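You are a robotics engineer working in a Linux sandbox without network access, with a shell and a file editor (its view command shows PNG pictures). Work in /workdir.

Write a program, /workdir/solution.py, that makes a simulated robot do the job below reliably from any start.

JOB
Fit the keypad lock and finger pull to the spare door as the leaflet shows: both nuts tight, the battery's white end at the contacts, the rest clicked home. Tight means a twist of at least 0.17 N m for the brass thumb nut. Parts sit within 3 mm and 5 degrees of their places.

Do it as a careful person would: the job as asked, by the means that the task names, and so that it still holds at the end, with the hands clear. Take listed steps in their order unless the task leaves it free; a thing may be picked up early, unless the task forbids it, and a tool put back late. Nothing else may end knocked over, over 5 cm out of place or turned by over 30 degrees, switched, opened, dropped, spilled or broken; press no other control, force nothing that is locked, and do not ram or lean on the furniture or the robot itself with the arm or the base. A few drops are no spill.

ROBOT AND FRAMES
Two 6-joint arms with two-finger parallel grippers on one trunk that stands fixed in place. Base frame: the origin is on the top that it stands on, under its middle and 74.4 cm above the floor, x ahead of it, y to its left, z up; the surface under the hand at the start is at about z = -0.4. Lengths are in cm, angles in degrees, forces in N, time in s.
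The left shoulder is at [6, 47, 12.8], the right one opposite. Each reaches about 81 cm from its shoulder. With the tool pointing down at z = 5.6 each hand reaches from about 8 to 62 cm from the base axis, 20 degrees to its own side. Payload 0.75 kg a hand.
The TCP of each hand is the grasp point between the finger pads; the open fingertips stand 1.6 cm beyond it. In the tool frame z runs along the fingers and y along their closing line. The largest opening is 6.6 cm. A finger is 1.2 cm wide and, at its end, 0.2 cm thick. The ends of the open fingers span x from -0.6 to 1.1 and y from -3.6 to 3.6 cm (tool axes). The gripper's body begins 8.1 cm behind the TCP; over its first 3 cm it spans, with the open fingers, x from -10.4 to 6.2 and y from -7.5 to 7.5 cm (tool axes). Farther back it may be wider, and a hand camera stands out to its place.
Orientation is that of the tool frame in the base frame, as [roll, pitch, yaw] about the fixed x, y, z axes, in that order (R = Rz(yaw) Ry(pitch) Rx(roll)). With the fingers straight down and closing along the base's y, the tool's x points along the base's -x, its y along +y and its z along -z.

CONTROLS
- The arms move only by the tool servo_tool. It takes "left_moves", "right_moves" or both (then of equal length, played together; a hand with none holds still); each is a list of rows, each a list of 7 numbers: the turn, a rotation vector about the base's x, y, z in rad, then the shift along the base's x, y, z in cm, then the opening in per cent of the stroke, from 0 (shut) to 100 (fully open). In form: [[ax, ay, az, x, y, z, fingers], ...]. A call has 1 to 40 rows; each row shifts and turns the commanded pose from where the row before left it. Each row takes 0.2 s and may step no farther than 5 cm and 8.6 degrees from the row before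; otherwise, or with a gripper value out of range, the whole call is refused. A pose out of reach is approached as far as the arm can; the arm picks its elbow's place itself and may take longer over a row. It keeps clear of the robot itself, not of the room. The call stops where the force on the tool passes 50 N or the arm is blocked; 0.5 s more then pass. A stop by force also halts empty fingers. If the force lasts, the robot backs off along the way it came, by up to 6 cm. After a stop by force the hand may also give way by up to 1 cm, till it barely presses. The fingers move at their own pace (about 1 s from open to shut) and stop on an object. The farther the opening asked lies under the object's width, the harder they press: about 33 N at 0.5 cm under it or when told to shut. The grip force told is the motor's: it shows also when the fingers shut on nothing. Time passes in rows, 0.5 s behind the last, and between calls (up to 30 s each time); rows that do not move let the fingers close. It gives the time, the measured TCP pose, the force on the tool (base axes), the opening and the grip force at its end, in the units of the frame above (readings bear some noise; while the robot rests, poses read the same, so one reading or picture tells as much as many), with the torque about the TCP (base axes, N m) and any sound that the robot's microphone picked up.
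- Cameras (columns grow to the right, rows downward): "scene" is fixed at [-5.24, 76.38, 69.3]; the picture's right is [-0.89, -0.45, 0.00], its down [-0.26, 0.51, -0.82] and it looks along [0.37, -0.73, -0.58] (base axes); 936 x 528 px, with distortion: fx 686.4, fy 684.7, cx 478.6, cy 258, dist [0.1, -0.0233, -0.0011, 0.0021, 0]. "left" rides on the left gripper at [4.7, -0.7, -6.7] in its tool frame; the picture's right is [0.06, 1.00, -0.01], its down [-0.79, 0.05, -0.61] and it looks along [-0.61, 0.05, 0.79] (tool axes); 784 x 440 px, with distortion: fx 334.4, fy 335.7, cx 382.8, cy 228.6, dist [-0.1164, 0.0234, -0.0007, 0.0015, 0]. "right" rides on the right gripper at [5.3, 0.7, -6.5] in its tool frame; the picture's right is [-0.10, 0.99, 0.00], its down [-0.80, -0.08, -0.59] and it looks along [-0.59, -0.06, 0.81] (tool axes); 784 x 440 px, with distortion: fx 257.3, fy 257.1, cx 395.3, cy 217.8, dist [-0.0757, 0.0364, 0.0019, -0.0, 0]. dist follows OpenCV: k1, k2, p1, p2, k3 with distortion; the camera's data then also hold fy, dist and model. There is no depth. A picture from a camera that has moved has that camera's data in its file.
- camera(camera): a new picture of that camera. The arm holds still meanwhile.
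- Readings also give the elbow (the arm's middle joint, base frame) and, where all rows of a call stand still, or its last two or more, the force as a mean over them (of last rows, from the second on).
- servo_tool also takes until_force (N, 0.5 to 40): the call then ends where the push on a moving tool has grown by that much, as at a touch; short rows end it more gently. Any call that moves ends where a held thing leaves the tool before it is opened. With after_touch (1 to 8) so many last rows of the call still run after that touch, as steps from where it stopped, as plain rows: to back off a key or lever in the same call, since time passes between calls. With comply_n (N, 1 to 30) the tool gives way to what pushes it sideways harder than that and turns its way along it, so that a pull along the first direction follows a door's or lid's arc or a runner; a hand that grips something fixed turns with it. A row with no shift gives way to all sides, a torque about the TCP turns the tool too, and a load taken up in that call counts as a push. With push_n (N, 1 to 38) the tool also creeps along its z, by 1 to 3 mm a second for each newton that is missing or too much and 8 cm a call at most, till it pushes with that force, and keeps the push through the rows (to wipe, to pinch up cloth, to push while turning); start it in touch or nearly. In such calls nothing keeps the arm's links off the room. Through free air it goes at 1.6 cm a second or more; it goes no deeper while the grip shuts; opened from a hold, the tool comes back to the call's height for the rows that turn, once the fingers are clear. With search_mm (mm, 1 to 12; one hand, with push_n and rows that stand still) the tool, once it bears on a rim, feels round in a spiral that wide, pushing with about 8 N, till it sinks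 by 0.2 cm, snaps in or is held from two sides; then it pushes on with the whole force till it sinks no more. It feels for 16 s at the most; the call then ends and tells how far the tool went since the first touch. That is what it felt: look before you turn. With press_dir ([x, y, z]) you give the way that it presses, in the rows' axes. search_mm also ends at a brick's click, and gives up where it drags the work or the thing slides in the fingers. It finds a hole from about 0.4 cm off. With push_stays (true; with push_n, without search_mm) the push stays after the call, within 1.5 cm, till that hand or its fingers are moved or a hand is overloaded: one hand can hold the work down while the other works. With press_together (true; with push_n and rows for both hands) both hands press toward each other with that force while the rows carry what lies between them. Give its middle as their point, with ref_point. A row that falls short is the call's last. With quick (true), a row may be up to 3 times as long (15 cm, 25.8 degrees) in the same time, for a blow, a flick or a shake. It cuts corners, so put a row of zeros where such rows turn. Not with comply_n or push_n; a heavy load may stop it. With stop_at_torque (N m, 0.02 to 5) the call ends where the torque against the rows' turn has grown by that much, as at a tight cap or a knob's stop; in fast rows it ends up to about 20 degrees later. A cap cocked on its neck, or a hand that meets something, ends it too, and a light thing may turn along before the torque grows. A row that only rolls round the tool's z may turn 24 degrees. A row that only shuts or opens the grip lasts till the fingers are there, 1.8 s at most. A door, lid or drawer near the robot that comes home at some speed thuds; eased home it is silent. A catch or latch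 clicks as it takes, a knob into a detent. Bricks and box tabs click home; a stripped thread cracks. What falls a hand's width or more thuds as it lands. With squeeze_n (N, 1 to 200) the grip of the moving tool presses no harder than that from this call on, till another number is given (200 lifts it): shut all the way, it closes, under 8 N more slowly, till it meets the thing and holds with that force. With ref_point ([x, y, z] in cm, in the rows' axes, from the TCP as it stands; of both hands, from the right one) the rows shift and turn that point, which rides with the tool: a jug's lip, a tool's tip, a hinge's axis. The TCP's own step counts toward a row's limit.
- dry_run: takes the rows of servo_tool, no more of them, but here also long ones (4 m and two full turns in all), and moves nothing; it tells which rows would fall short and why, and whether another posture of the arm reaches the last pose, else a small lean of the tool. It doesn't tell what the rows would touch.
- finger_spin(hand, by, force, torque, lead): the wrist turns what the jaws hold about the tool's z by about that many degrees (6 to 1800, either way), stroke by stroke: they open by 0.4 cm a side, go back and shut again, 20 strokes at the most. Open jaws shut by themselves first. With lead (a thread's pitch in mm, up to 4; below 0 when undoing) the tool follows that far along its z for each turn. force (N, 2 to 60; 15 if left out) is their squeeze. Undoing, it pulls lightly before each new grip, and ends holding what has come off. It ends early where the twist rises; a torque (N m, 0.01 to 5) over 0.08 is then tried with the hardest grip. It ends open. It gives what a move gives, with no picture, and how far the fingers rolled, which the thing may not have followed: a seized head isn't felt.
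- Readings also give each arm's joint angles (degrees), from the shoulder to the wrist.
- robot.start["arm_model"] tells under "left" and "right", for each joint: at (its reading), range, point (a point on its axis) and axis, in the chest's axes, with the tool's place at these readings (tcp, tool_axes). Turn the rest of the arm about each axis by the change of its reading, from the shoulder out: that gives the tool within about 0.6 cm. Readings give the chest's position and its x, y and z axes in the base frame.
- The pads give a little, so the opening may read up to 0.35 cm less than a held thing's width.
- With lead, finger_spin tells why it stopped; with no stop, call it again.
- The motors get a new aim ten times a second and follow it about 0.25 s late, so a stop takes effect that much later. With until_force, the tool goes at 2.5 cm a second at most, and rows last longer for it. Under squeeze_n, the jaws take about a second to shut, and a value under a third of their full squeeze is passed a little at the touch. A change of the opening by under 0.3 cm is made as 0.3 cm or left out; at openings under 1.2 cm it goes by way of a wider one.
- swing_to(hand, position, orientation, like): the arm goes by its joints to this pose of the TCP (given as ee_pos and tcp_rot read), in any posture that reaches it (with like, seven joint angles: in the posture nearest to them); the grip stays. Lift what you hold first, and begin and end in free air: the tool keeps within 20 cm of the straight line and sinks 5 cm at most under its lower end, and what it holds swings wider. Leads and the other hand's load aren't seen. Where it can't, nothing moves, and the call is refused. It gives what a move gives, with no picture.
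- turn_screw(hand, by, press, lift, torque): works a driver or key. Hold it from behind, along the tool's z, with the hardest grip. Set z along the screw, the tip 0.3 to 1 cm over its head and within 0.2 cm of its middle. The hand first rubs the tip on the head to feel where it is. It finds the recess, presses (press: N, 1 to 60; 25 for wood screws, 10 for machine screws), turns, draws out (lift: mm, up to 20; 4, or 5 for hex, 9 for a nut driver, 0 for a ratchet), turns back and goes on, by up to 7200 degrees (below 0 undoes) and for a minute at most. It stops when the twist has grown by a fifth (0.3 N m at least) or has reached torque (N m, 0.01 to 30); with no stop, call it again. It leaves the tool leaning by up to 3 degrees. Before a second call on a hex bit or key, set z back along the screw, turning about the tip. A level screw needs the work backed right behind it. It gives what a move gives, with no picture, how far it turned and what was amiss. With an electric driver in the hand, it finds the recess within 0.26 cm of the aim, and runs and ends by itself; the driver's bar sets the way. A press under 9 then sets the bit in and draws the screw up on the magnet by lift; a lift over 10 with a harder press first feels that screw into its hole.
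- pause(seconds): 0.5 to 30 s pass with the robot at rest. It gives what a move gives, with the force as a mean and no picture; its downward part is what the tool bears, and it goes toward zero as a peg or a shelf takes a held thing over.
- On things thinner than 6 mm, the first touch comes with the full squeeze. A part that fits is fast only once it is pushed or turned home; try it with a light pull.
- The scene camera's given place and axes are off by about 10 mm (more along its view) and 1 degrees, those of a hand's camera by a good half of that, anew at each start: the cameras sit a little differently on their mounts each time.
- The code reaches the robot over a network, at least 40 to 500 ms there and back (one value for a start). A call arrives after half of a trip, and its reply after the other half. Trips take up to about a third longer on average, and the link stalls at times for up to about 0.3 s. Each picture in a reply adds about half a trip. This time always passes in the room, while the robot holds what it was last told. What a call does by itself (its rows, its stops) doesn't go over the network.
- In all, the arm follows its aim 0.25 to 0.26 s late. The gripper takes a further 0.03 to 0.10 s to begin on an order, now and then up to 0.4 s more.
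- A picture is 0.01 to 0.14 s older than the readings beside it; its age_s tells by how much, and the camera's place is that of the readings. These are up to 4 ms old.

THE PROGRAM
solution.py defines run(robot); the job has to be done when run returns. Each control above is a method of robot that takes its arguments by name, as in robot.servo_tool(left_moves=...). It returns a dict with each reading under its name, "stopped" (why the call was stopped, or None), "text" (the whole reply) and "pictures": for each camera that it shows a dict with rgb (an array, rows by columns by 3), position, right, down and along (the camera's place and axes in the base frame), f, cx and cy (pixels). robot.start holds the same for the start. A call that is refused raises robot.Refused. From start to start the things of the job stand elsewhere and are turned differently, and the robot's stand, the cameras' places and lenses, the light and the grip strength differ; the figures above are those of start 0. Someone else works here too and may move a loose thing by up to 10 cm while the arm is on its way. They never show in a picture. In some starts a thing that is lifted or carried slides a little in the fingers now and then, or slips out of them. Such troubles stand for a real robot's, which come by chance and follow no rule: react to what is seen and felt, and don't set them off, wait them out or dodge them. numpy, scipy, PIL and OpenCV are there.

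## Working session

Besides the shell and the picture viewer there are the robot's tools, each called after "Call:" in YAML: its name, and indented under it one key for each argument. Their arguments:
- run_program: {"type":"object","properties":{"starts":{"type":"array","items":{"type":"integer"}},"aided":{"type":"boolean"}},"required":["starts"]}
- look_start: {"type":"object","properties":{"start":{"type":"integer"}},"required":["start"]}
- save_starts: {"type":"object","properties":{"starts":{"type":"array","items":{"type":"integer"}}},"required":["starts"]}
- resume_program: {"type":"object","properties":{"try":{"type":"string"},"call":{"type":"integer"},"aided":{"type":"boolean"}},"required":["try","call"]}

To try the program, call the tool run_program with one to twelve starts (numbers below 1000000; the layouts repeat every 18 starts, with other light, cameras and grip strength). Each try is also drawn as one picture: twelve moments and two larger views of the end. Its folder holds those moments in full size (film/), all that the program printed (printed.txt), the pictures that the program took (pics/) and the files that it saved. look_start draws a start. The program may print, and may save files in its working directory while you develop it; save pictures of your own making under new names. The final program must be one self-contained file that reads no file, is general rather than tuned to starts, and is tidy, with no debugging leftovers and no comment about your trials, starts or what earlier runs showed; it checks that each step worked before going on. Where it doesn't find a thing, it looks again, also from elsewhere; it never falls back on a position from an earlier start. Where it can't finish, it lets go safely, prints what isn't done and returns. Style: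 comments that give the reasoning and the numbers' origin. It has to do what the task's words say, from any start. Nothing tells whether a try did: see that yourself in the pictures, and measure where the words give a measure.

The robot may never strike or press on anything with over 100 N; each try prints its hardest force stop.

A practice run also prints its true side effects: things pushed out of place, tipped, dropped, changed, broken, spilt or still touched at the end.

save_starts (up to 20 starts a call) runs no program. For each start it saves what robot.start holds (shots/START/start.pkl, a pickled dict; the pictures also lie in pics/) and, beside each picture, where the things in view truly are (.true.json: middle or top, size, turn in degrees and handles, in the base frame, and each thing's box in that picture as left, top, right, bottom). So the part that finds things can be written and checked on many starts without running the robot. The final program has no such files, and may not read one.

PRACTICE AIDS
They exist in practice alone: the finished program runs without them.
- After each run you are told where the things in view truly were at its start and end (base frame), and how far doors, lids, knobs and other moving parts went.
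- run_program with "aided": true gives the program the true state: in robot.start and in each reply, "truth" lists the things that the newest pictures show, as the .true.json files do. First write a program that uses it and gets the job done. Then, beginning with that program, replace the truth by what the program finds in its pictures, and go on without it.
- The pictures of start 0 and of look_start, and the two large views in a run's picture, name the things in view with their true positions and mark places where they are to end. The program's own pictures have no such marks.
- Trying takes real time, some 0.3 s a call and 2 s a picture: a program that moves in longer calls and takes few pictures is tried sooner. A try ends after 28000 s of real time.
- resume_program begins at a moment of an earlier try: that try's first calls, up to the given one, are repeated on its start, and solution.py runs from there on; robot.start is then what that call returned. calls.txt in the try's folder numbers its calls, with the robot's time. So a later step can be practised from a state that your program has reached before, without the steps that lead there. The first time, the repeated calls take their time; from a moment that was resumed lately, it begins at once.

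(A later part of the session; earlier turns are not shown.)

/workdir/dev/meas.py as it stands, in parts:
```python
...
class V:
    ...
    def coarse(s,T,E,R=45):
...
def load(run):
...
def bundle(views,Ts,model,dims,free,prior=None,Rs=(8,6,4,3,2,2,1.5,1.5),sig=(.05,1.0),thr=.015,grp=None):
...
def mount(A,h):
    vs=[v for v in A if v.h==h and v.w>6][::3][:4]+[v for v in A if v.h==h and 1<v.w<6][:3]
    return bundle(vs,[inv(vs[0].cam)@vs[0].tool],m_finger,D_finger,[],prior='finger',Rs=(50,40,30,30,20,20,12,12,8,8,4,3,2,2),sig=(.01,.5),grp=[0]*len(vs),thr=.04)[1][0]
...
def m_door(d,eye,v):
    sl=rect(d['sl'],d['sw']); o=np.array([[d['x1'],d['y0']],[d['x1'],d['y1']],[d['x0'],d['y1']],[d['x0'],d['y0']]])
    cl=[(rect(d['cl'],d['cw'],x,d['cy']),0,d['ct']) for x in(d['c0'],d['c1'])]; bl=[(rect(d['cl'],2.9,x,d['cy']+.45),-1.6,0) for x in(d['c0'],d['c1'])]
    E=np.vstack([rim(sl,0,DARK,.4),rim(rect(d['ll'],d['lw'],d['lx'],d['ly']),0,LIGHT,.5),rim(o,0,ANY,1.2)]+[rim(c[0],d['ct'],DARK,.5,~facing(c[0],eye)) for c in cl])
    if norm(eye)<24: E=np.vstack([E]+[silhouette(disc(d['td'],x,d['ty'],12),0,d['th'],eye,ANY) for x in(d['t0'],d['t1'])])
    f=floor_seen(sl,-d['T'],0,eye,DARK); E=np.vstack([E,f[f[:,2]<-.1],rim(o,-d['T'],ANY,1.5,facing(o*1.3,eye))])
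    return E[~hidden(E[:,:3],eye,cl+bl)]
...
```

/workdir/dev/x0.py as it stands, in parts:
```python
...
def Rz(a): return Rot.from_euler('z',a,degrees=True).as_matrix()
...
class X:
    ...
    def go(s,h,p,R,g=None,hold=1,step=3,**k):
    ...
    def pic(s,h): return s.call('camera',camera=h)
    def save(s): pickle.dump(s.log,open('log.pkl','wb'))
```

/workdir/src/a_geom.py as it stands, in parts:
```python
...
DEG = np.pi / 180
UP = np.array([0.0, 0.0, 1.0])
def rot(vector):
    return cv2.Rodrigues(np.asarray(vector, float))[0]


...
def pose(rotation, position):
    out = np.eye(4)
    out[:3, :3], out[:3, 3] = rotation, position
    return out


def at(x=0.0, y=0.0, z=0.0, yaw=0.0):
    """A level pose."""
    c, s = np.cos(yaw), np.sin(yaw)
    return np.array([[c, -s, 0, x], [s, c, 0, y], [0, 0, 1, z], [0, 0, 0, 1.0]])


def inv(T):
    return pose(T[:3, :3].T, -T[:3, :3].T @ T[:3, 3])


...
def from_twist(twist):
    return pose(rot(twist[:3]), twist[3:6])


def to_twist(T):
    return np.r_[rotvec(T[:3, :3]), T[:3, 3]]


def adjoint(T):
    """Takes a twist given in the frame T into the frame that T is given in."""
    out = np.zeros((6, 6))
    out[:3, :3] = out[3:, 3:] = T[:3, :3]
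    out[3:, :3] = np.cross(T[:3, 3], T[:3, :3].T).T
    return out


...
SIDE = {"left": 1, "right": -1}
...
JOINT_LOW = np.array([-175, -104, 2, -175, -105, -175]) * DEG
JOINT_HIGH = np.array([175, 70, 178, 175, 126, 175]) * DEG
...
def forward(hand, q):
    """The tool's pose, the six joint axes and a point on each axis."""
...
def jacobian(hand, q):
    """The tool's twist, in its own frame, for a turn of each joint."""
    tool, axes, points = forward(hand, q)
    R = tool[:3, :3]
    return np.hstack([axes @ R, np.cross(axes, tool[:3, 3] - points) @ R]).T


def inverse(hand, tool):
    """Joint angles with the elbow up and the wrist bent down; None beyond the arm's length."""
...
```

View /workdir/dev/m.jpg

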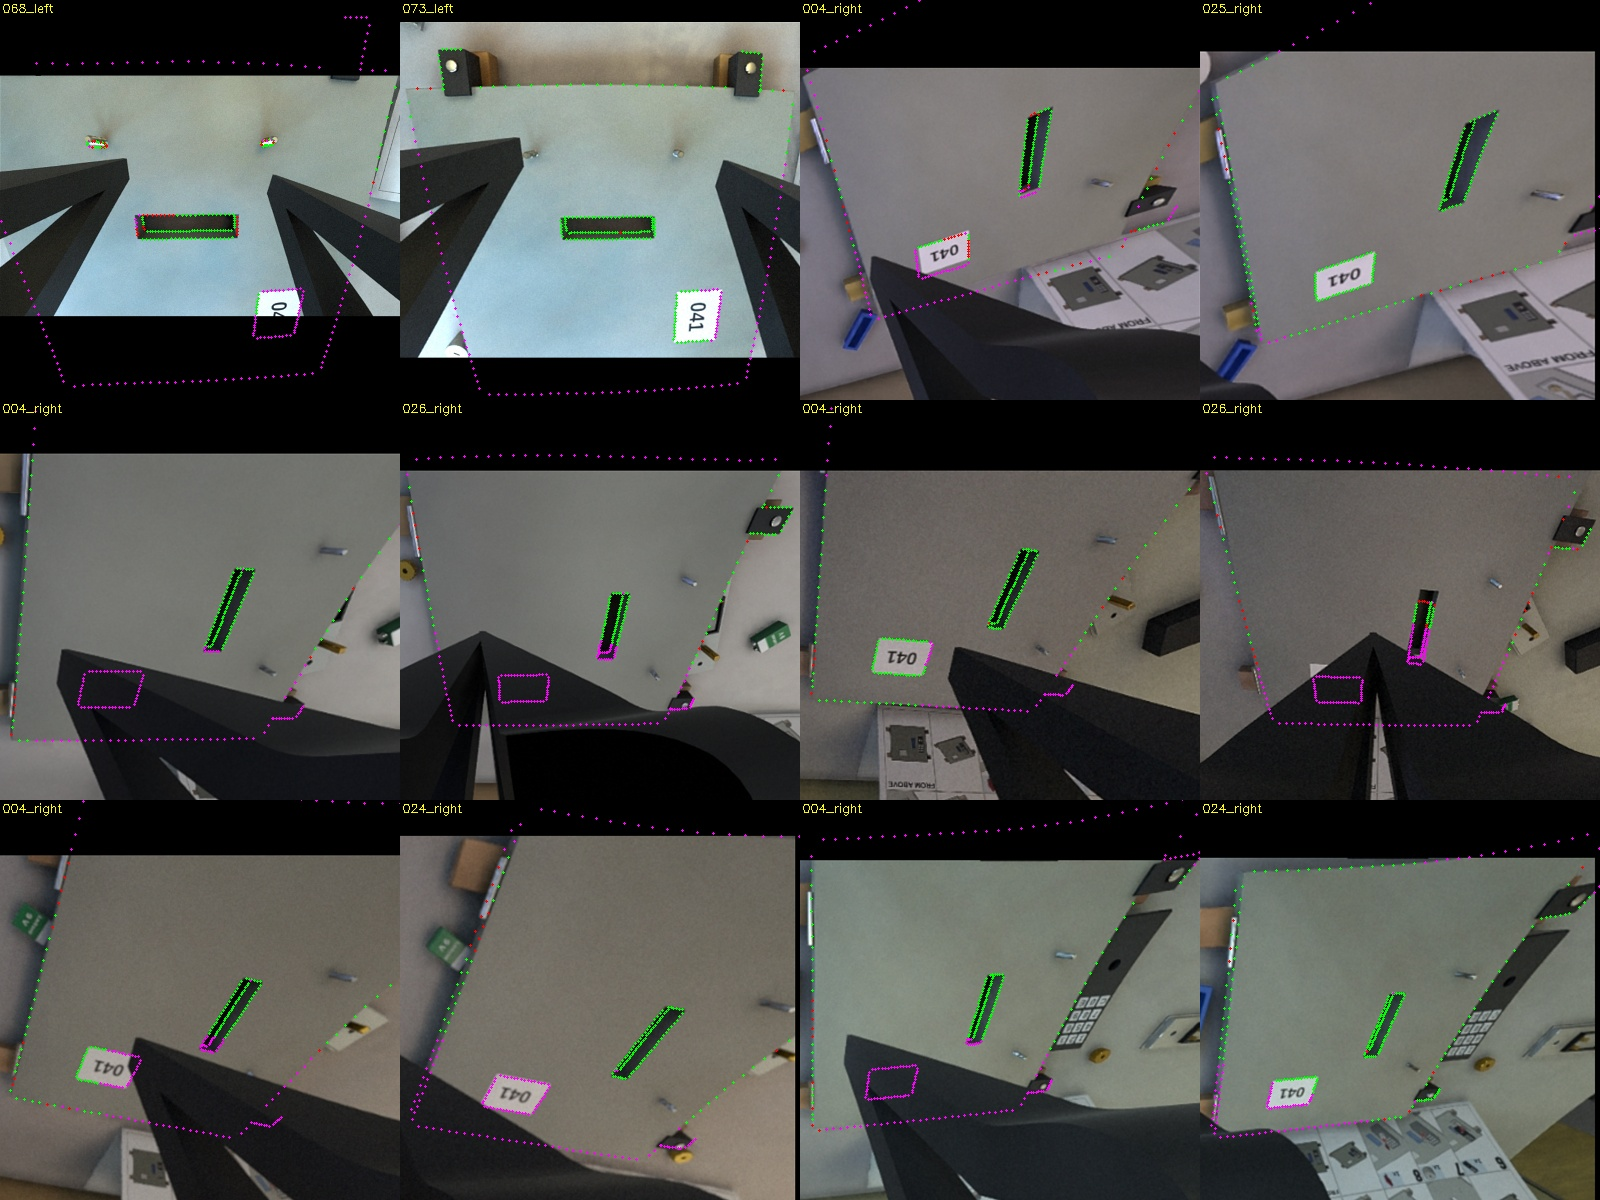

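```bash
cd /workdir
cat >> dev/meas.py <<'E'
D_door=dict(sl=9.36,sw=2.35,x0=-18,x1=18,y0=-23.55,y1=13.5,cl=2.4,cw=3.8,c0=-13,c1=13,cy=14.6,ct=.38,ll=5.24,lw=7.46,lx=10,ly=-11.52,td=.6,t0=-6.63,t1=6.63,ty=7.4,th=2.0,T=1.79)
E
cat dev/x0.py src/a_geom.py - > solution.py <<'E'
def run(robot):
    x=X(robot); D=np.diag([-1.,1,-1]); rng=np.random.default_rng(1)
    try:
        x.go('right',[25,-35,28],D); x.go('left',[25,35,28],D)
        for h,s in SIDE.items():
            x.pic(h); x.go(h,[25,35*s,28],D,g=40); x.pic(h); x.g[h]=100
            L=[]
            while len(L)<34:
                yaw=rng.uniform(-170,100)*s; R=rot(np.r_[rng.uniform(-35,35,2)*DEG,0])@Rz(yaw)@D
                look=R@[-.35,0,.94]; p=np.array([37,2,3.5])+np.r_[rng.uniform(-4,4,2),0]-look*rng.uniform(22,38)-R@[4.7,0,-6.5]
                q=inverse(h,pose(R,p))
                if q is None or (q<JOINT_LOW+.15).any() or (q>JOINT_HIGH-.15).any() or q[2]<.5 or q[4]<.5 or p[2]<14 or p[0]>46 or p[0]<16 or (p-20*R[:,2])[0]<14 or look[2]>-.65: continue
                L.append((q[5],p,R))
            L.sort(key=lambda a:a[0]); L=L[17:][::2]+L[::-1][1::2][:9]+L[:17][::-1]
            def via(p,R):
                q0=inverse(h,pose(x.cmd[h][1],x.cmd[h][0])); q1=inverse(h,pose(R,p)); T=forward(h,(q0+q1)/2)[0]
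                if abs(q0-q1).max()>1.2: x.go(h,T[:3,3],T[:3,:3],hold=0)
                x.go(h,p,R)
            for _,p,R in L: via(p,R); x.pic(h)
            p=np.array([31,4*s,22.]); via(p,D); q0=inverse(h,pose(D,p))
            for sg in(1,-1,1,-1):
                T=forward(h,q0+sg*4*DEG)[0]; x.go(h,T[:3,3],T[:3,:3]); x.go(h,p,D); x.pic(h)
            if h=='left':
                for k in list(range(1,10))+list(range(8,-9,-1)):
                    T=forward(h,q0+k*.2*DEG)[0]; x.go(h,T[:3,3],T[:3,:3])
                x.go(h,[26,3,7],D,g=50); x.pic(h)
                for z in(5.5,5,4.5,4,3.5,3,2.5,2,3,4,5,7):
                    r=x.go(h,[26,3,z],D,hold=2); x.pic(h); print(z,r['left_ee_pos'],r['left_wrist_force'])
                x.go(h,[26,3,20],D)
            x.go(h,[25,35*s,28],D)
    finally: x.save()
E
```

```text
(no output)
```

Call:
run_program:
  starts: [15,1,19]
  aided: true

```text
start 15: the program ran to its end; ended at 234 s after 234 calls; force stops 0; side effects: none; picture: runs/009_start15/film.png
truly, at the start (base frame, cm): lock plate middle [45.9, 44.1, 1.5], turned 177.0 degrees; blue finger pull middle [35.7, -27.6, 0.3], turned 76.0 degrees; brass thumb nut middle [13.7, -16.3, 0.0], turned 178.0 degrees; brass thumb nut middle [48.4, 27.4, 0.0], turned 25.0 degrees; green block battery middle [33.7, -36.6, 0.2], turned -154.0 degrees; keypad cover middle [36.8, 17.3, 0.9], turned -90.0 degrees; silver lock knob middle [38.5, -40.2, 0.6], turned 146.0 degrees; red master key middle [44.2, -44.1, 2.0], turned 120.0 degrees; key stand middle [44.2, -44.1, 0.2], turned -60.0 degrees; keypad lock leaflet middle [67.3, 9.9, 12.7], turned -89.0 degrees
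truly, at the end (base frame, cm): lock plate middle [45.9, 44.1, 1.5], turned 177.0 degrees; blue finger pull middle [35.7, -27.6, 0.3], turned 76.0 degrees; brass thumb nut middle [13.7, -16.3, 0.0], turned 178.0 degrees; brass thumb nut middle [48.4, 27.4, 0.0], turned 25.0 degrees; green block battery middle [33.7, -36.6, 0.2], turned -154.0 degrees; keypad cover middle [36.8, 17.3, 0.9], turned -90.0 degrees; silver lock knob middle [38.5, -40.2, 0.6], turned 146.0 degrees; red master key middle [44.2, -44.1, 2.0], turned 120.0 degrees; key stand middle [44.2, -44.1, 0.2], turned -60.0 degrees
5.5 [26.14, 3.17, 6.22] [1.0, -0.3, 2.1]
5 [26.13, 3.13, 5.71] [1.2, -0.8, 2.5]
4.5 [26.11, 3.19, 5.21] [-0.2, -0.7, 3.0]
4 [26.11, 3.18, 4.76] [0.6, -1.4, 3.9]
3.5 [26.1, 3.15, 4.76] [-0.1, 0.8, 13.0]
3 [26.1, 3.08, 4.76] [0.5, 0.1, 17.4]
2.5 [26.09, 3.07, 4.76] [-1.4, 3.7, 23.7]
2 [26.09, 3.05, 4.76] [-2.0, 5.2, 29.8]
3 [26.09, 3.09, 4.76] [-1.7, 7.0, 15.2]
4 [26.08, 3.17, 4.76] [-1.3, 3.3, 2.8]
5 [25.84, 3.62, 4.87] [-2.6, 6.2, -1.5]
7 [25.84, 3.65, 6.02] [-0.4, 0.6, -3.2]

start 1: the program ran to its end; ended at 254 s after 234 calls; force stops 0; side effects: none; picture: runs/009_start1/film.png
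truly, at the start (base frame, cm): lock plate middle [37.4, 15.1, 1.5], turned 105.0 degrees; blue finger pull middle [53.2, -31.8, 0.3], turned -78.0 degrees; brass thumb nut middle [9.6, -24.1, 0.0], turned 8.0 degrees; brass thumb nut middle [28.8, -26.9, 0.0], turned 20.0 degrees; green block battery middle [39.2, 26.5, 0.2], turned -137.0 degrees; keypad cover middle [8.2, 29.9, 0.9], turned 130.0 degrees; silver lock knob middle [14.4, -26.9, 0.6], turned -179.0 degrees; red master key middle [22.3, -43.3, 2.0], turned 77.0 degrees; key stand middle [22.3, -43.3, 0.2], turned -103.0 degrees; keypad lock leaflet middle [66.3, 22.7, 13.6], turned -91.0 degrees
truly, at the end (base frame, cm): lock plate middle [37.4, 15.1, 1.5], turned 105.0 degrees; blue finger pull middle [53.2, -31.8, 0.3], turned -78.0 degrees; brass thumb nut middle [9.6, -24.1, 0.0], turned 8.0 degrees; brass thumb nut middle [28.8, -26.9, 0.0], turned 20.0 degrees; green block battery middle [39.2, 26.5, 0.2], turned -137.0 degrees; keypad cover middle [8.2, 29.9, 0.9], turned 130.0 degrees; silver lock knob middle [14.4, -26.9, 0.6], turned -179.0 degrees; red master key middle [22.3, -43.3, 2.0], turned 77.0 degrees; key stand middle [22.3, -43.3, 0.2], turned -103.0 degrees
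5.5 [26.06, 3.06, 5.97] [1.0, -1.3, 3.1]
5 [26.07, 3.09, 5.46] [0.0, -1.6, 1.8]
4.5 [26.05, 3.09, 5.1] [0.4, -1.6, 4.6]
4 [26.04, 3.06, 5.09] [0.0, 0.6, 12.1]
3.5 [26.04, 3.04, 5.08] [-1.3, 3.3, 17.4]
3 [26.04, 3.01, 5.06] [-3.0, 6.0, 21.4]
2.5 [26.04, 2.99, 5.05] [-3.8, 8.0, 28.6]
2 [26.03, 2.96, 5.05] [-4.3, 10.4, 34.1]
3 [26.04, 3.01, 5.06] [-2.0, 8.1, 20.5]
4 [26.06, 3.11, 5.08] [-1.0, 6.0, 7.2]
5 [25.85, 3.56, 5.08] [-1.9, 5.9, -1.1]
7 [25.68, 3.68, 5.98] [0.2, 0.9, -3.0]

start 19: the program ran to its end; ended at 291 s after 234 calls; force stops 0; side effects: none; picture: runs/009_start19/film.png
truly, at the start (base frame, cm): lock plate middle [37.4, 15.1, 1.5], turned 105.0 degrees; blue finger pull middle [53.2, -31.8, 0.3], turned -78.0 degrees; brass thumb nut middle [9.6, -24.1, 0.0], turned 8.0 degrees; brass thumb nut middle [28.8, -26.9, 0.0], turned 20.0 degrees; green block battery middle [39.2, 26.5, 0.2], turned -137.0 degrees; keypad cover middle [8.2, 29.9, 0.9], turned 130.0 degrees; silver lock knob middle [14.4, -26.9, 0.6], turned -179.0 degrees; red master key middle [22.3, -43.3, 2.0], turned 77.0 degrees; key stand middle [22.3, -43.3, 0.2], turned -103.0 degrees; keypad lock leaflet middle [66.3, 22.7, 13.6], turned -91.0 degrees
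truly, at the end (base frame, cm): lock plate middle [37.4, 15.1, 1.5], turned 105.0 degrees; blue finger pull middle [53.2, -31.8, 0.3], turned -78.0 degrees; brass thumb nut middle [9.6, -24.1, 0.0], turned 8.0 degrees; brass thumb nut middle [28.8, -26.9, 0.0], turned 20.0 degrees; green block battery middle [39.2, 26.5, 0.2], turned -137.0 degrees; keypad cover middle [8.2, 29.9, 0.9], turned 130.0 degrees; silver lock knob middle [14.4, -26.9, 0.6], turned -179.0 degrees; red master key middle [22.3, -43.3, 2.0], turned 77.0 degrees; key stand middle [22.3, -43.3, 0.2], turned -103.0 degrees
5.5 [26.04, 3.1, 6.24] [1.3, -0.8, 2.8]
5 [26.04, 3.07, 5.72] [0.9, -1.5, 3.1]
4.5 [26.04, 3.05, 5.24] [0.8, -0.7, 2.2]
4 [26.04, 3.01, 5.06] [2.1, -2.1, 10.7]
3.5 [26.04, 2.98, 5.05] [-0.5, 2.0, 16.0]
3 [26.03, 2.98, 5.04] [-1.9, 5.5, 19.8]
2.5 [26.03, 2.96, 5.03] [-2.3, 6.4, 25.8]
2 [26.01, 2.93, 5.05] [-3.2, 10.5, 32.3]
3 [26.02, 2.98, 5.06] [-3.6, 11.2, 20.4]
4 [26.05, 3.04, 5.08] [-2.3, 6.3, 6.5]
5 [25.89, 3.43, 5.1] [-2.6, 6.0, -0.3]
7 [25.83, 3.61, 5.99] [0.5, 1.1, -3.6]
```

```bash
cd /workdir; cat > dev/t6.py <<'E'
exec(open('dev/meas.py').read())
import sys,io,contextlib
G={'009_start15':(37.5,0,0),'009_start1':(36,-1.5,-1),'009_start19':(36,-1.5,-1)}
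out={}
for run,(x,y,a) in G.items():
    A=load('runs/'+run); res=[]
    with contextlib.redirect_stdout(io.StringIO()):
        M={h:mount(A,h) for h in SIDE}
        X=np.zeros(16)
        from scipy.optimize import least_squares
        O=lambda X:at(x+X[12],y+X[13],-.7+4+X[14],(a+X[15])*DEG)
        pred=lambda v,X:M[v.h]@inv(forward(v.h,v.q+(X[:6] if v.h=='left' else X[6:12])*DEG)[0])@O(X)
        for it in(0,1):
            res=[]
            for v in A[::3] if it==0 else A:
                c=[]
                for dy in(-6,-3,0,3,6) if it==0 else (0,):
                    T=pred(v,X)@at(yaw=dy*DEG); c.append(v.coarse(T,m_door(D_door,inv(T)[:3,3],v),35 if it==0 else 10))
                d,Ts,info=bundle([v],[max(c,key=lambda a:a[1])[0]],m_door,D_door,[],Rs=(8,8,6,4,3,2,2,1.5),thr=.008)
                uv,n,r,ok,H=info[0]
                res.append(dict(h=v.h,q=v.q,T=Ts[0],H=H,n=(ok&(abs(r)<.5)).sum(),good=(abs(r[ok])<.5).mean(),M=M[v.h],cmd=v.cmd,name=v.name,v=v))
            X=least_squares(lambda X:np.r_[np.concatenate([to_twist(inv(pred(o['v'],X))@o['T'])*[30,30,30,1,1,1] for o in res if o['good']>.7 and o['n']>60]),X*.02],X,loss='soft_l1',f_scale=.2).x
    for o in res: o.pop('v')
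    print(run,X.round(2),np.array([o['good'] for o in res]).round(1)); out[run]=(res,O(X))
pickle.dump(out,open('dev/cal.pkl','wb'))
E
time python3 dev/t6.py
cat > dev/t7.py <<'E'
exec(open('dev/meas.py').read())
for run in('009_start15','009_start19'):
    log=pickle.load(open(f'runs/{run}/log.pkl','rb')); h='left'
    L=[(inverse(h,pose(c[h][1],c[h][0])),inverse(h,pose(Rotation.from_euler('xyz',d[h+'_tcp_rot'],degrees=True).as_matrix(),d[h+'_ee_pos'])),d) for n,a,d,c in log if h+'_moves' in a]
    q0=L[-42][0]
    for c,q,d in L[-49:-15] if '15' in run else L[-44:-41]: print(((c-q0)/DEG)[0].round(1),((q-q0)/DEG).round(2),d[h+'_wrist_force'])
E
python3 dev/t7.py
```

```text
009_start15 [ 0.54 -0.3   0.24 -1.74  0.16 -4.47 -1.14 -0.43 -0.05  4.05  0.16  1.79  0.28  0.57  0.06 -0.97] [0.9 0.8 0.9 0.9 0.9 0.9 0.9 0.9 0.9 0.9 1.  0.9 0.9 0.9 0.7 1.  0.9 0.9 0.9 0.9 0.8 0.8 0.8 0.8 0.8 0.8 0.8 0.8 0.9 0.8 0.8 0.9 0.9 0.9 0.8 0.9 0.8 1.  0.9 1.  0.9 0.9 1.  1.  1.  1.  0.9
 1.  1.  1.  1.  0.9 1.  1.  0.9 1.  0.9 1.  0.9 0.8 0.9 1.  0.7 0.9 0.8 0.7 0.8 0.7 0.8 0.9 1.  0.9 0.9 1.  1.  1.  1.  1.  1.  0.8 0.9 1.  0.8 1.  1.  0.9 0.8 1.  0.9 0.9 1.  0.9 0.9 0.9
 0.9]
009_start1 [ 0.2   0.55 -0.16 -1.17  1.28  0.04  1.09  0.95 -0.56 -3.16  1.    0.2  -0.04  1.21 -0.24  0.13] [1.  1.  0.9 0.9 0.8 0.8 0.8 0.8 0.8 0.8 0.8 0.9 0.9 0.9 0.8 0.9 0.9 0.9 1.  0.9 0.9 0.9 0.9 0.8 0.8 0.9 0.8 0.8 1.  0.9 0.9 0.9 0.9 0.9 0.9 1.  0.9 0.9 0.9 0.9 0.8 0.8 0.9 0.9 1.  1.  1.
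 1.  1.  1.  1.  0.9 0.9 0.7 1.  1.  0.9 0.9 0.7 0.9 0.9 1.  0.8 0.9 0.8 0.8 0.9 0.7 0.9 0.9 0.9 0.9 0.9 0.9 0.9 1.  1.  0.9 1.  0.9 1.  1.  0.9 1.  1.  1.  0.8 1.  0.9 0.9 1.  1.  1.  1.
 1. ]
009_start19 [ 0.21  0.55 -0.16 -1.16  1.28  0.1   1.08  0.93 -0.61 -3.16  1.08  0.23 -0.05  1.2  -0.24  0.11] [1.  1.  0.9 0.8 0.6 0.9 0.9 0.9 0.8 1.  0.8 0.9 0.8 0.9 0.8 0.9 0.9 1.  0.9 0.9 1.  0.8 0.8 0.8 0.8 0.9 0.9 0.7 0.9 0.9 0.9 0.8 1.  0.9 1.  0.9 0.9 1.  0.9 0.9 0.9 0.8 0.6 0.8 0.7 0.9 0.8
 1.  0.7 1.  0.9 0.8 0.8 0.7 0.9 0.9 0.9 0.8 0.8 0.8 0.9 0.9 0.9 0.9 0.8 0.9 0.9 0.8 0.8 0.9 0.8 0.9 0.9 1.  1.  0.9 1.  1.  0.9 0.8 0.9 1.  0.8 0.9 0.9 0.9 0.8 0.9 0.9 0.9 0.9 0.9 0.9 0.9
 0.8]
4.0 [3.84 3.03 4.16 3.78 3.7  3.76] [-0.1, -0.8, 2.2]
0.0 [ 0.23  0.81  0.7   0.15 -0.16  0.25] [-0.8, 0.1, -4.2]
-4.0 [-3.83 -2.29 -4.9  -3.73 -3.46 -3.99] [1.4, -4.7, 0.9]
0.0 [-0.19 -0.81  0.3  -0.06 -0.57 -0.31] [1.6, -1.9, 2.6]
4.0 [3.86 3.33 3.73 3.7  3.93 3.57] [1.0, -1.5, 2.9]
0.0 [ 0.26  1.13  0.35 -0.04 -0.01  0.34] [0.4, -0.5, -2.0]
-4.0 [-3.65 -2.58 -4.22 -3.95 -3.94 -3.75] [0.9, -1.2, -2.8]
0.0 [-0.1  -0.3  -0.68 -0.15 -0.15 -0.34] [-0.3, 0.3, 1.7]
0.2 [-0.12 -0.28 -0.27  0.28 -0.11 -0.27] [1.0, -0.9, 2.3]
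0.4 [ 0.22  0.17 -0.04  0.24  0.46  0.17] [-1.4, 3.7, -1.0]
0.6 [0.28 0.29 0.15 0.67 0.64 0.21] [-0.6, 1.4, 1.2]
0.8 [0.58 0.18 0.55 0.66 0.56 0.51] [1.7, -1.4, 2.4]
1.0 [0.67 0.46 0.58 1.05 0.81 0.78] [1.4, -0.7, 2.2]
1.2 [1.1  0.51 1.16 1.03 0.83 1.19] [1.9, -1.6, 2.0]
1.4 [1.31 0.78 1.27 1.05 1.25 1.38] [1.7, -2.2, 3.0]
1.6 [1.34 1.12 1.54 1.52 1.47 1.47] [-1.9, 5.8, -0.9]
1.8 [1.62 1.15 1.78 1.66 1.38 1.56] [0.5, -0.6, 2.2]
1.6 [1.6  1.09 1.97 1.84 1.35 1.57] [-3.1, 5.6, -1.8]
1.4 [1.6  1.15 1.85 1.3  1.12 1.58] [-1.6, 3.9, -2.4]
1.2 [1.6  1.14 1.82 1.26 1.24 1.57] [-3.7, 5.9, -4.1]
1.0 [1.41 1.14 1.4  1.21 1.09 1.3 ] [-2.1, 2.9, -2.5]
0.8 [1.12 1.18 0.77 1.14 0.96 1.01] [0.5, -2.9, 0.8]
0.6 [1.1  1.17 0.99 0.47 0.28 0.86] [3.5, -6.1, 1.6]
0.4 [ 0.94  1.12  1.06  0.39 -0.01  0.7 ] [0.6, -2.1, -2.4]
0.2 [0.63 1.29 0.26 0.3  0.35 0.48] [0.6, -1.7, -2.1]
0.0 [ 0.33  0.98  0.38  0.2  -0.09  0.16] [1.1, -3.2, -1.7]
-0.2 [ 0.13  0.78  0.05  0.15 -0.28 -0.04] [0.6, -3.6, -1.1]
-0.4 [ 0.04  0.76 -0.98 -0.37 -0.34 -0.34] [6.2, -11.1, 3.9]
-0.6 [-0.25  0.61 -0.77 -0.37 -0.41 -0.33] [0.9, -2.7, -1.7]
-0.8 [-0.46  0.47 -1.31 -0.69 -0.38 -0.52] [2.5, -4.5, -0.7]
-1.0 [-0.61  0.11 -1.15 -0.81 -0.95 -0.7 ] [3.6, -7.4, 0.9]
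-1.2 [-0.93  0.09 -1.58 -0.87 -0.77 -1.04] [-1.1, 2.0, -4.3]
-1.4 [-0.94 -0.21 -1.59 -1.31 -1.3  -1.17] [1.4, -3.9, -0.4]
-1.6 [-1.29 -0.24 -1.95 -1.27 -1.15 -1.43] [-1.8, 1.2, -3.8]
0.0 [ 0.42  1.62 -0.65 -0.05  0.74  0.5 ] [-0.7, 1.2, -2.8]
-4.0 [-3.74 -1.61 -6.23 -4.01 -2.68 -3.71] [0.2, -0.6, -1.8]
0.0 [ 0.08  0.26 -1.5  -0.13  0.47 -0.05] [-1.3, 2.4, -0.1]
real	0m41.641s
user	0m39.599s
sys	0m1.723s
```

```bash
cd /workdir; cat > dev/t8.py <<'E'
exec(open('dev/meas.py').read())
from scipy.optimize import least_squares
C=pickle.load(open('dev/cal.pkl','rb'))
def grav(h,q):
    T,ax,pt=forward(h,q); z=T[:3,2]
    ms=[(.79,pt[1]+.7*(pt[2]-pt[1]),2),(.32,pt[2]+.35*(pt[3]-pt[2]),3),(.41,pt[2]+.84*(pt[3]-pt[2]),4),(.115,pt[3]+4.7*z,5),(.6,pt[3]+10.5*z+1.5*T[:3,0],6)]
    t=np.zeros(6)
    for m,c,n in ms: t[:n]+=(np.cross(c-pt[:n],-9.81*m*UP)*ax[:n]).sum(1)/100
    return t
for run,(res,O) in C.items():
    res=[o for o in res if o['good']>.72 and o['n']>100]
    for o in res:
        o['g']=grav(o['h'],o['q']); o['e']=inverse(o['h'],o['cmd'])-o['q']; o['L']=np.linalg.cholesky(np.linalg.inv(np.linalg.inv(o['H'])*1+np.diag([.0007**2]*3+[.02**2]*3))).T
    for mode in('off','off+mount','off+mount+grav','off+mount+grav+sign','off+mount+grav+dir','off+mount+grav+gain','off+mount+grav+sign+dir+gain'):
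        def f(X):
            r=[]; P=X[4:].reshape(2,6,6)
            for o in res:
                p=P[int(o['h']=='right')]
                dq=p[0]+p[2]*o['g']+p[3]*np.tanh(o['g']/.03)+p[4]*np.tanh(o['e']/(.1*DEG))+p[5]*o['q']
                T=o['M']@from_twist(p[1]*[DEG,DEG,DEG,1,1,1])@inv(forward(o['h'],o['q']+dq*DEG)[0])@O@at(*X[:3],X[3]*DEG)
                r.append(o['L']@to_twist(inv(o['T'])@T))
            return np.r_[np.concatenate(r),X*.5]
        m=np.ones(76,bool); m[4:]=np.tile(np.repeat([k in mode for k in('off','mount','grav','sign','dir','gain')],6),2)
        def g(x): X=np.zeros(76); X[m]=x; return f(X)
        r=least_squares(g,np.zeros(m.sum()),loss='soft_l1',max_nfev=12); X=np.zeros(76); X[m]=r.x
        print(run,mode,'cost',round(r.cost),'mad',np.median(abs(r.fun[:-76])).round(2),len(res),'doorz',(O[2,3]+X[2]).round(2))
        if mode in('off+mount+grav+sign+dir+gain',): print(X[4:].reshape(2,6,6).transpose(1,0,2).reshape(6,12).round(2))
E
time python3 dev/t8.py
```

```text
009_start15 off cost 729 mad 1.67 76 doorz 3.23
009_start15 off+mount cost 380 mad 0.89 76 doorz 3.28
009_start15 off+mount+grav cost 751 mad 1.64 76 doorz 3.23
009_start15 off+mount+grav+sign cost 1651 mad 2.61 76 doorz 3.09
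009_start15 off+mount+grav+dir cost 645 mad 1.36 76 doorz 3.3
009_start15 off+mount+grav+gain cost 5067 mad 9.34 76 doorz 3.35
009_start15 off+mount+grav+sign+dir+gain cost 4743 mad 8.06 76 doorz 3.31
[[ 0.05  0.05 -0.   -0.95  0.01 -0.58  0.17 -0.08 -0.    1.16  0.07  0.54]
 [ 0.01  0.03 -0.58  0.14  0.26 -0.09  0.22 -0.03 -0.54 -0.06  0.03  0.07]
 [ 0.   -0.03 -0.03  0.   -0.02 -0.    0.    0.04 -0.05 -0.01 -0.   -0.  ]
 [-0.    0.05 -0.    0.01 -0.   -0.03 -0.   -0.08 -0.   -0.11  0.04  0.01]
 [ 0.09 -0.08  0.05  0.09 -0.09 -0.07  0.06 -0.02 -0.21 -0.31  0.02  0.11]
 [ 0.   -0.05 -0.01  0.01  0.07  0.07  0.19  0.09 -0.24  0.03  0.17  0.08]]
009_start1 off cost 803 mad 1.57 82 doorz 3.06
009_start1 off+mount cost 820 mad 1.55 82 doorz 2.84
009_start1 off+mount+grav cost 956 mad 1.87 82 doorz 2.8
009_start1 off+mount+grav+sign cost 725 mad 1.68 82 doorz 2.7
009_start1 off+mount+grav+dir cost 621 mad 1.33 82 doorz 2.79
009_start1 off+mount+grav+gain cost 948 mad 1.58 82 doorz 2.9
009_start1 off+mount+grav+sign+dir+gain cost 830 mad 1.69 82 doorz 2.75
[[ 0.37 -0.   -0.05 -1.2   0.47  0.01  0.44  0.09 -0.07 -2.84  0.39 -0.04]
 [-0.26  0.    0.01  0.18 -0.09 -0.18 -0.33  0.18  0.04  0.14 -0.29 -0.22]
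 [-0.    0.08  0.01 -0.1   0.17  0.    0.    0.11 -0.04 -0.02  0.05  0.01]
 [ 0.   -0.   -0.05 -0.01  0.02  0.09 -0.    0.09 -0.07 -0.07  0.08  0.28]
 [-0.08  0.04  0.05 -0.13  0.03  0.04  0.06  0.1  -0.15  0.08 -0.13 -0.07]
 [-0.09 -0.01  0.29  0.19  0.22  0.11  0.24 -0.13  0.16  0.09  0.42 -0.  ]]
009_start19 off cost 808 mad 1.73 81 doorz 3.04
009_start19 off+mount cost 414 mad 1.03 81 doorz 2.94
009_start19 off+mount+grav cost 843 mad 1.7 81 doorz 2.72
009_start19 off+mount+grav+sign cost 808 mad 1.69 81 doorz 2.76
009_start19 off+mount+grav+dir cost 1316 mad 2.24 81 doorz 2.81
009_start19 off+mount+grav+gain cost 834 mad 1.63 81 doorz 2.7
009_start19 off+mount+grav+sign+dir+gain cost 1801 mad 2.71 81 doorz 2.98
[[ 0.16  0.01  0.06 -0.8   0.27 -0.05  0.03  0.09  0.04 -1.17  0.14 -0.29]
 [-0.02 -0.04 -0.05  0.22  0.02 -0.03 -0.26  0.06  0.29  0.27 -0.13 -0.15]
 [-0.   -0.    0.17 -0.01  0.02  0.   -0.   -0.01  0.14 -0.    0.01  0.  ]
 [-0.    0.01  0.06  0.    0.01  0.06  0.    0.09  0.04  0.08 -0.07  0.05]
 [ 0.04  0.02  0.02  0.13 -0.06  0.12  0.04  0.08  0.02  0.38 -0.04 -0.11]
 [ 0.04 -0.01  0.01  0.03  0.42  0.03 -0.02 -0.09  0.11  0.03  0.27  0.01]]
real	1m39.855s
user	1m56.494s
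sys	0m0.077s
```

```bash
cd /workdir; python3 - <<'E'
s=open('dev/t8.py').read()
i=s.index("    for mode in(")
s=s[:i]+'''    for mode in('off','off+mount','off+mount+grav','off+mount+grav+sign','off+mount+grav+dir','off+mount+grav+gain','off+mount+grav+sign+dir+gain'):
        m=np.ones(76,bool); m[4:]=np.tile(np.repeat([k in mode for k in('off','mount','grav','sign','dir','gain')],6),2)
        X=np.zeros(76)
        for it in range(10):
            Js=[];rs=[]
            for o in res:
                k=4+36*(o['h']=='right'); p=X[k:k+36].reshape(6,6)
                B=[np.ones(6),0*o['q'],o['g'],np.tanh(o['g']/.03),np.tanh(o['e']/(.1*DEG)),o['q']]
                q=o['q']+sum(a*b for a,b in zip(p,B))*DEG; W=O@at(*X[:3],X[3]*DEG); TO=inv(forward(o['h'],q)[0])@W
                T=o['M']@from_twist(p[1]*[DEG,DEG,DEG,1,1,1])@TO; A=adjoint(inv(TO)); J=np.zeros((6,76)); J[[3,4,5,2],[0,1,2,3]]=[1,1,1,DEG]
                Jq=-A@jacobian(o['h'],q)*DEG
                for j in range(6): J[:,k+6*j:k+6*j+6]=A*[DEG,DEG,DEG,1,1,1] if j==1 else Jq*B[j]
                e=to_twist(inv(o['T'])@T); o['r']=np.linalg.solve(A,e); o['dq']=-np.linalg.solve(Jq.T@o['L'].T@o['L']@Jq+np.eye(6)*4,Jq.T@o['L'].T@o['L']@e); Js.append(o['L']@J); rs.append(o['L']@e)
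            rs=np.array(rs); w=np.repeat(1/(1+(rs**2).mean(1)/(9 if it>1 else 1e4)),6); J=np.vstack(Js)[:,m]
            X[m]-=np.linalg.solve(J.T@(J*w[:,None])+np.eye(m.sum())*.2,J.T@(w*rs.ravel())+.2*X[m])
        R=np.median(abs(np.array([o['r'] for o in res])),0)*1.48
        print(run,mode,'mad',np.median(abs(rs)).round(2),'doorz',(O[2,3]+X[2]).round(2),(R[:3]/DEG).round(2),R[3:].round(2))
        if mode in('off+mount+grav+sign+dir+gain',): print(X[4:].reshape(2,6,6).transpose(1,0,2).reshape(6,12).round(2))
        if mode=='off+mount+grav' and '15' in run:
            for o in [o for o in res if o['h']=='left'][-14:]: print(o['name'],o['dq'].round(2),o['g'].round(2),(o['e']/DEG).round(1))
'''
open('dev/t8.py','w').write(s)
E
time python3 dev/t8.py
```

```text
009_start15 off mad 1.66 doorz 3.22 [0.19 0.19 0.1 ] [0.12 0.11 0.05]
009_start15 off+mount mad 0.65 doorz 3.27 [0.14 0.16 0.06] [0.07 0.06 0.03]
009_start15 off+mount+grav mad 0.53 doorz 3.33 [0.12 0.13 0.06] [0.06 0.05 0.03]
069_left [-0.02 -0.05  0.12 -0.01 -0.03 -0.03] [0.   7.59 3.43 0.14 0.01 0.01] [ 0.4 -1.5  3.2 -1.4 -3.8  0.6]
072_left [ 0.06  0.03 -0.02 -0.08  0.06 -0.01] [0.   6.16 3.58 0.28 0.13 0.03] [ 0.8 -2.   3.1 -2.3 -3.6  1.9]
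074_left [-0.08  0.05 -0.12  0.06  0.12  0.04] [ 0.    6.23  3.53 -0.08  0.09  0.01] [ 0.2 -1.3  2.3 -0.7 -3.6  0.3]
076_left [-0.04  0.05 -0.04  0.05  0.05 -0.05] [0.   7.28 3.55 0.12 0.11 0.02] [ 0.4 -1.5  3.1 -1.2 -4.4  0.3]
079_left [-0.05 -0.    0.03  0.06 -0.04 -0.1 ] [0.   6.71 3.64 0.15 0.2  0.03] [ 0.5 -2.6  3.5 -1.1 -4.4  0.6]
081_left [-0.08  0.06 -0.11  0.11  0.11 -0.1 ] [0.   5.12 3.71 0.05 0.26 0.03] [ 0.2 -2.   3.  -1.  -4.1  0.6]
083_left [-0.02  0.08 -0.16 -0.02  0.11  0.04] [ 0.    6.6   3.49 -0.14  0.07  0.01] [ 0.2 -1.9  3.3 -0.3 -4.3 -0.7]
086_left [-0.12  0.06 -0.15  0.12  0.13 -0.07] [0.   4.4  3.76 0.08 0.34 0.04] [ 0.5 -2.4  3.7 -0.8 -4.5  0.3]
088_left [-0.12  0.05 -0.12  0.32  0.19 -0.26] [0.   4.02 3.6  0.02 0.4  0.05] [ 0.5  0.3  2.2  0.7 -4.6 -0.8]
090_left [-0.27  0.1  -0.13  0.31  0.16 -0.12] [ 0.    5.43  3.7  -0.02  0.3   0.04] [-0.4 -1.4  2.6  0.2 -3.9 -0.8]
097_left [-0.09 -0.08  0.06  0.18  0.   -0.01] [ 0.    7.39  3.33 -0.08 -0.06  0.  ] [-0.2 -0.8 -0.7 -0.1  0.2 -0.2]
100_left [-0.05 -0.14  0.14  0.12 -0.06  0.07] [ 0.    7.27  3.33 -0.07 -0.03 -0.  ] [ 0.2  0.8 -0.3  0.1  0.6  0.3]
104_left [-0.07 -0.08  0.08  0.13 -0.04  0.  ] [ 0.    7.42  3.32 -0.07 -0.06  0.  ] [-0.3 -1.1 -0.4  0.   0.  -0.3]
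107_left [-0.05 -0.1   0.08  0.1  -0.04  0.02] [ 0.    7.3   3.32 -0.07 -0.03 -0.  ] [0.1 0.3 0.7 0.2 0.2 0.3]
009_start15 off+mount+grav+sign mad 0.52 doorz 3.33 [0.12 0.13 0.06] [0.06 0.05 0.03]
009_start15 off+mount+grav+dir mad 0.51 doorz 3.34 [0.12 0.13 0.07] [0.05 0.05 0.03]
009_start15 off+mount+grav+gain mad 0.48 doorz 3.32 [0.1  0.1  0.08] [0.05 0.04 0.03]
009_start15 off+mount+grav+sign+dir+gain mad 0.47 doorz 3.33 [0.1  0.1  0.08] [0.05 0.04 0.03]
[[ 0.37 -0.21  0.04 -1.81  0.38 -2.22 -1.33 -0.59  0.21  3.94  0.08  0.93]
 [-0.16  0.13 -2.22  0.15 -0.02 -0.16  0.11  0.1  -0.93  0.13 -0.02 -0.1 ]
 [ 0.   -0.02  0.07 -0.2  -0.29  0.73  0.    0.08 -0.06 -0.44 -0.03  1.04]
 [ 0.   -0.21  0.04 -0.02  0.01 -0.04  0.   -0.59  0.21  0.01  0.01 -0.02]
 [ 0.    0.    0.   -0.   -0.01 -0.01  0.01  0.    0.    0.01 -0.01  0.03]
 [ 0.25  0.25 -0.03 -0.29 -0.05 -0.01  0.25 -0.1   0.06 -0.16  0.07  0.02]]
009_start1 off mad 1.78 doorz 3.08 [0.26 0.42 0.12] [0.13 0.15 0.07]
009_start1 off+mount mad 1.02 doorz 2.92 [0.2  0.32 0.1 ] [0.12 0.1  0.06]
009_start1 off+mount+grav mad 0.93 doorz 2.91 [0.19 0.31 0.09] [0.12 0.09 0.06]
009_start1 off+mount+grav+sign mad 0.92 doorz 2.91 [0.19 0.3  0.08] [0.11 0.09 0.06]
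009_start1 off+mount+grav+dir mad 0.87 doorz 2.9 [0.19 0.3  0.08] [0.12 0.08 0.06]
009_start1 off+mount+grav+gain mad 0.79 doorz 2.92 [0.17 0.28 0.08] [0.11 0.09 0.06]
009_start1 off+mount+grav+sign+dir+gain mad 0.83 doorz 2.95 [0.18 0.27 0.07] [0.11 0.09 0.06]
[[ 0.25  0.32 -0.53 -1.09  1.26 -0.06  0.9   0.29 -0.51 -2.99  0.89  0.03]
 [-0.12  0.05 -0.06  0.17 -0.02 -0.08 -0.03 -0.03 -0.03  0.09 -0.05 -0.14]
 [ 0.    0.05  0.09  0.25 -0.02 -1.5   0.    0.07  0.12  0.91  0.    0.61]
 [ 0.    0.32 -0.53  0.01 -0.01 -0.02  0.    0.29 -0.51  0.02  0.05 -0.12]
 [-0.02  0.01  0.01 -0.01  0.   -0.04 -0.01  0.   -0.01 -0.02 -0.   -0.  ]
 [-0.15 -0.25  0.18  0.38  0.07 -0.04 -0.07 -0.43  0.09  0.74  0.11 -0.01]]
009_start19 off mad 1.89 doorz 3.05 [0.27 0.42 0.12] [0.11 0.18 0.08]
009_start19 off+mount mad 0.98 doorz 2.96 [0.2 0.3 0.1] [0.12 0.08 0.05]
009_start19 off+mount+grav mad 0.92 doorz 2.99 [0.23 0.31 0.1 ] [0.11 0.06 0.05]
009_start19 off+mount+grav+sign mad 0.9 doorz 2.99 [0.23 0.29 0.1 ] [0.1  0.06 0.05]
009_start19 off+mount+grav+dir mad 0.97 doorz 2.98 [0.2  0.29 0.09] [0.1  0.07 0.05]
009_start19 off+mount+grav+gain mad 0.86 doorz 2.94 [0.17 0.26 0.1 ] [0.09 0.07 0.06]
009_start19 off+mount+grav+sign+dir+gain mad 0.84 doorz 2.94 [0.17 0.25 0.09] [0.09 0.07 0.06]
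[[ 0.26  0.25 -0.35 -1.09  1.1  -0.04  0.94  0.09 -0.31 -2.96  0.91  0.07]
 [-0.07  0.07 -0.04  0.16 -0.01 -0.1  -0.06  0.05 -0.07  0.09 -0.07 -0.08]
 [ 0.    0.05  0.02  0.01  0.21 -2.94  0.    0.15  0.01  0.78  0.33  0.77]
 [ 0.    0.25 -0.35  0.01 -0.02  0.12  0.    0.09 -0.31 -0.    0.01 -0.07]
 [-0.03  0.02  0.01 -0.01  0.    0.01 -0.02  0.    0.03 -0.03  0.05 -0.02]
 [-0.13 -0.2   0.21  0.22  0.15 -0.   -0.1  -0.86  0.07  0.53  0.13  0.01]]
real	0m5.155s
user	0m8.774s
sys	0m0.079s
```

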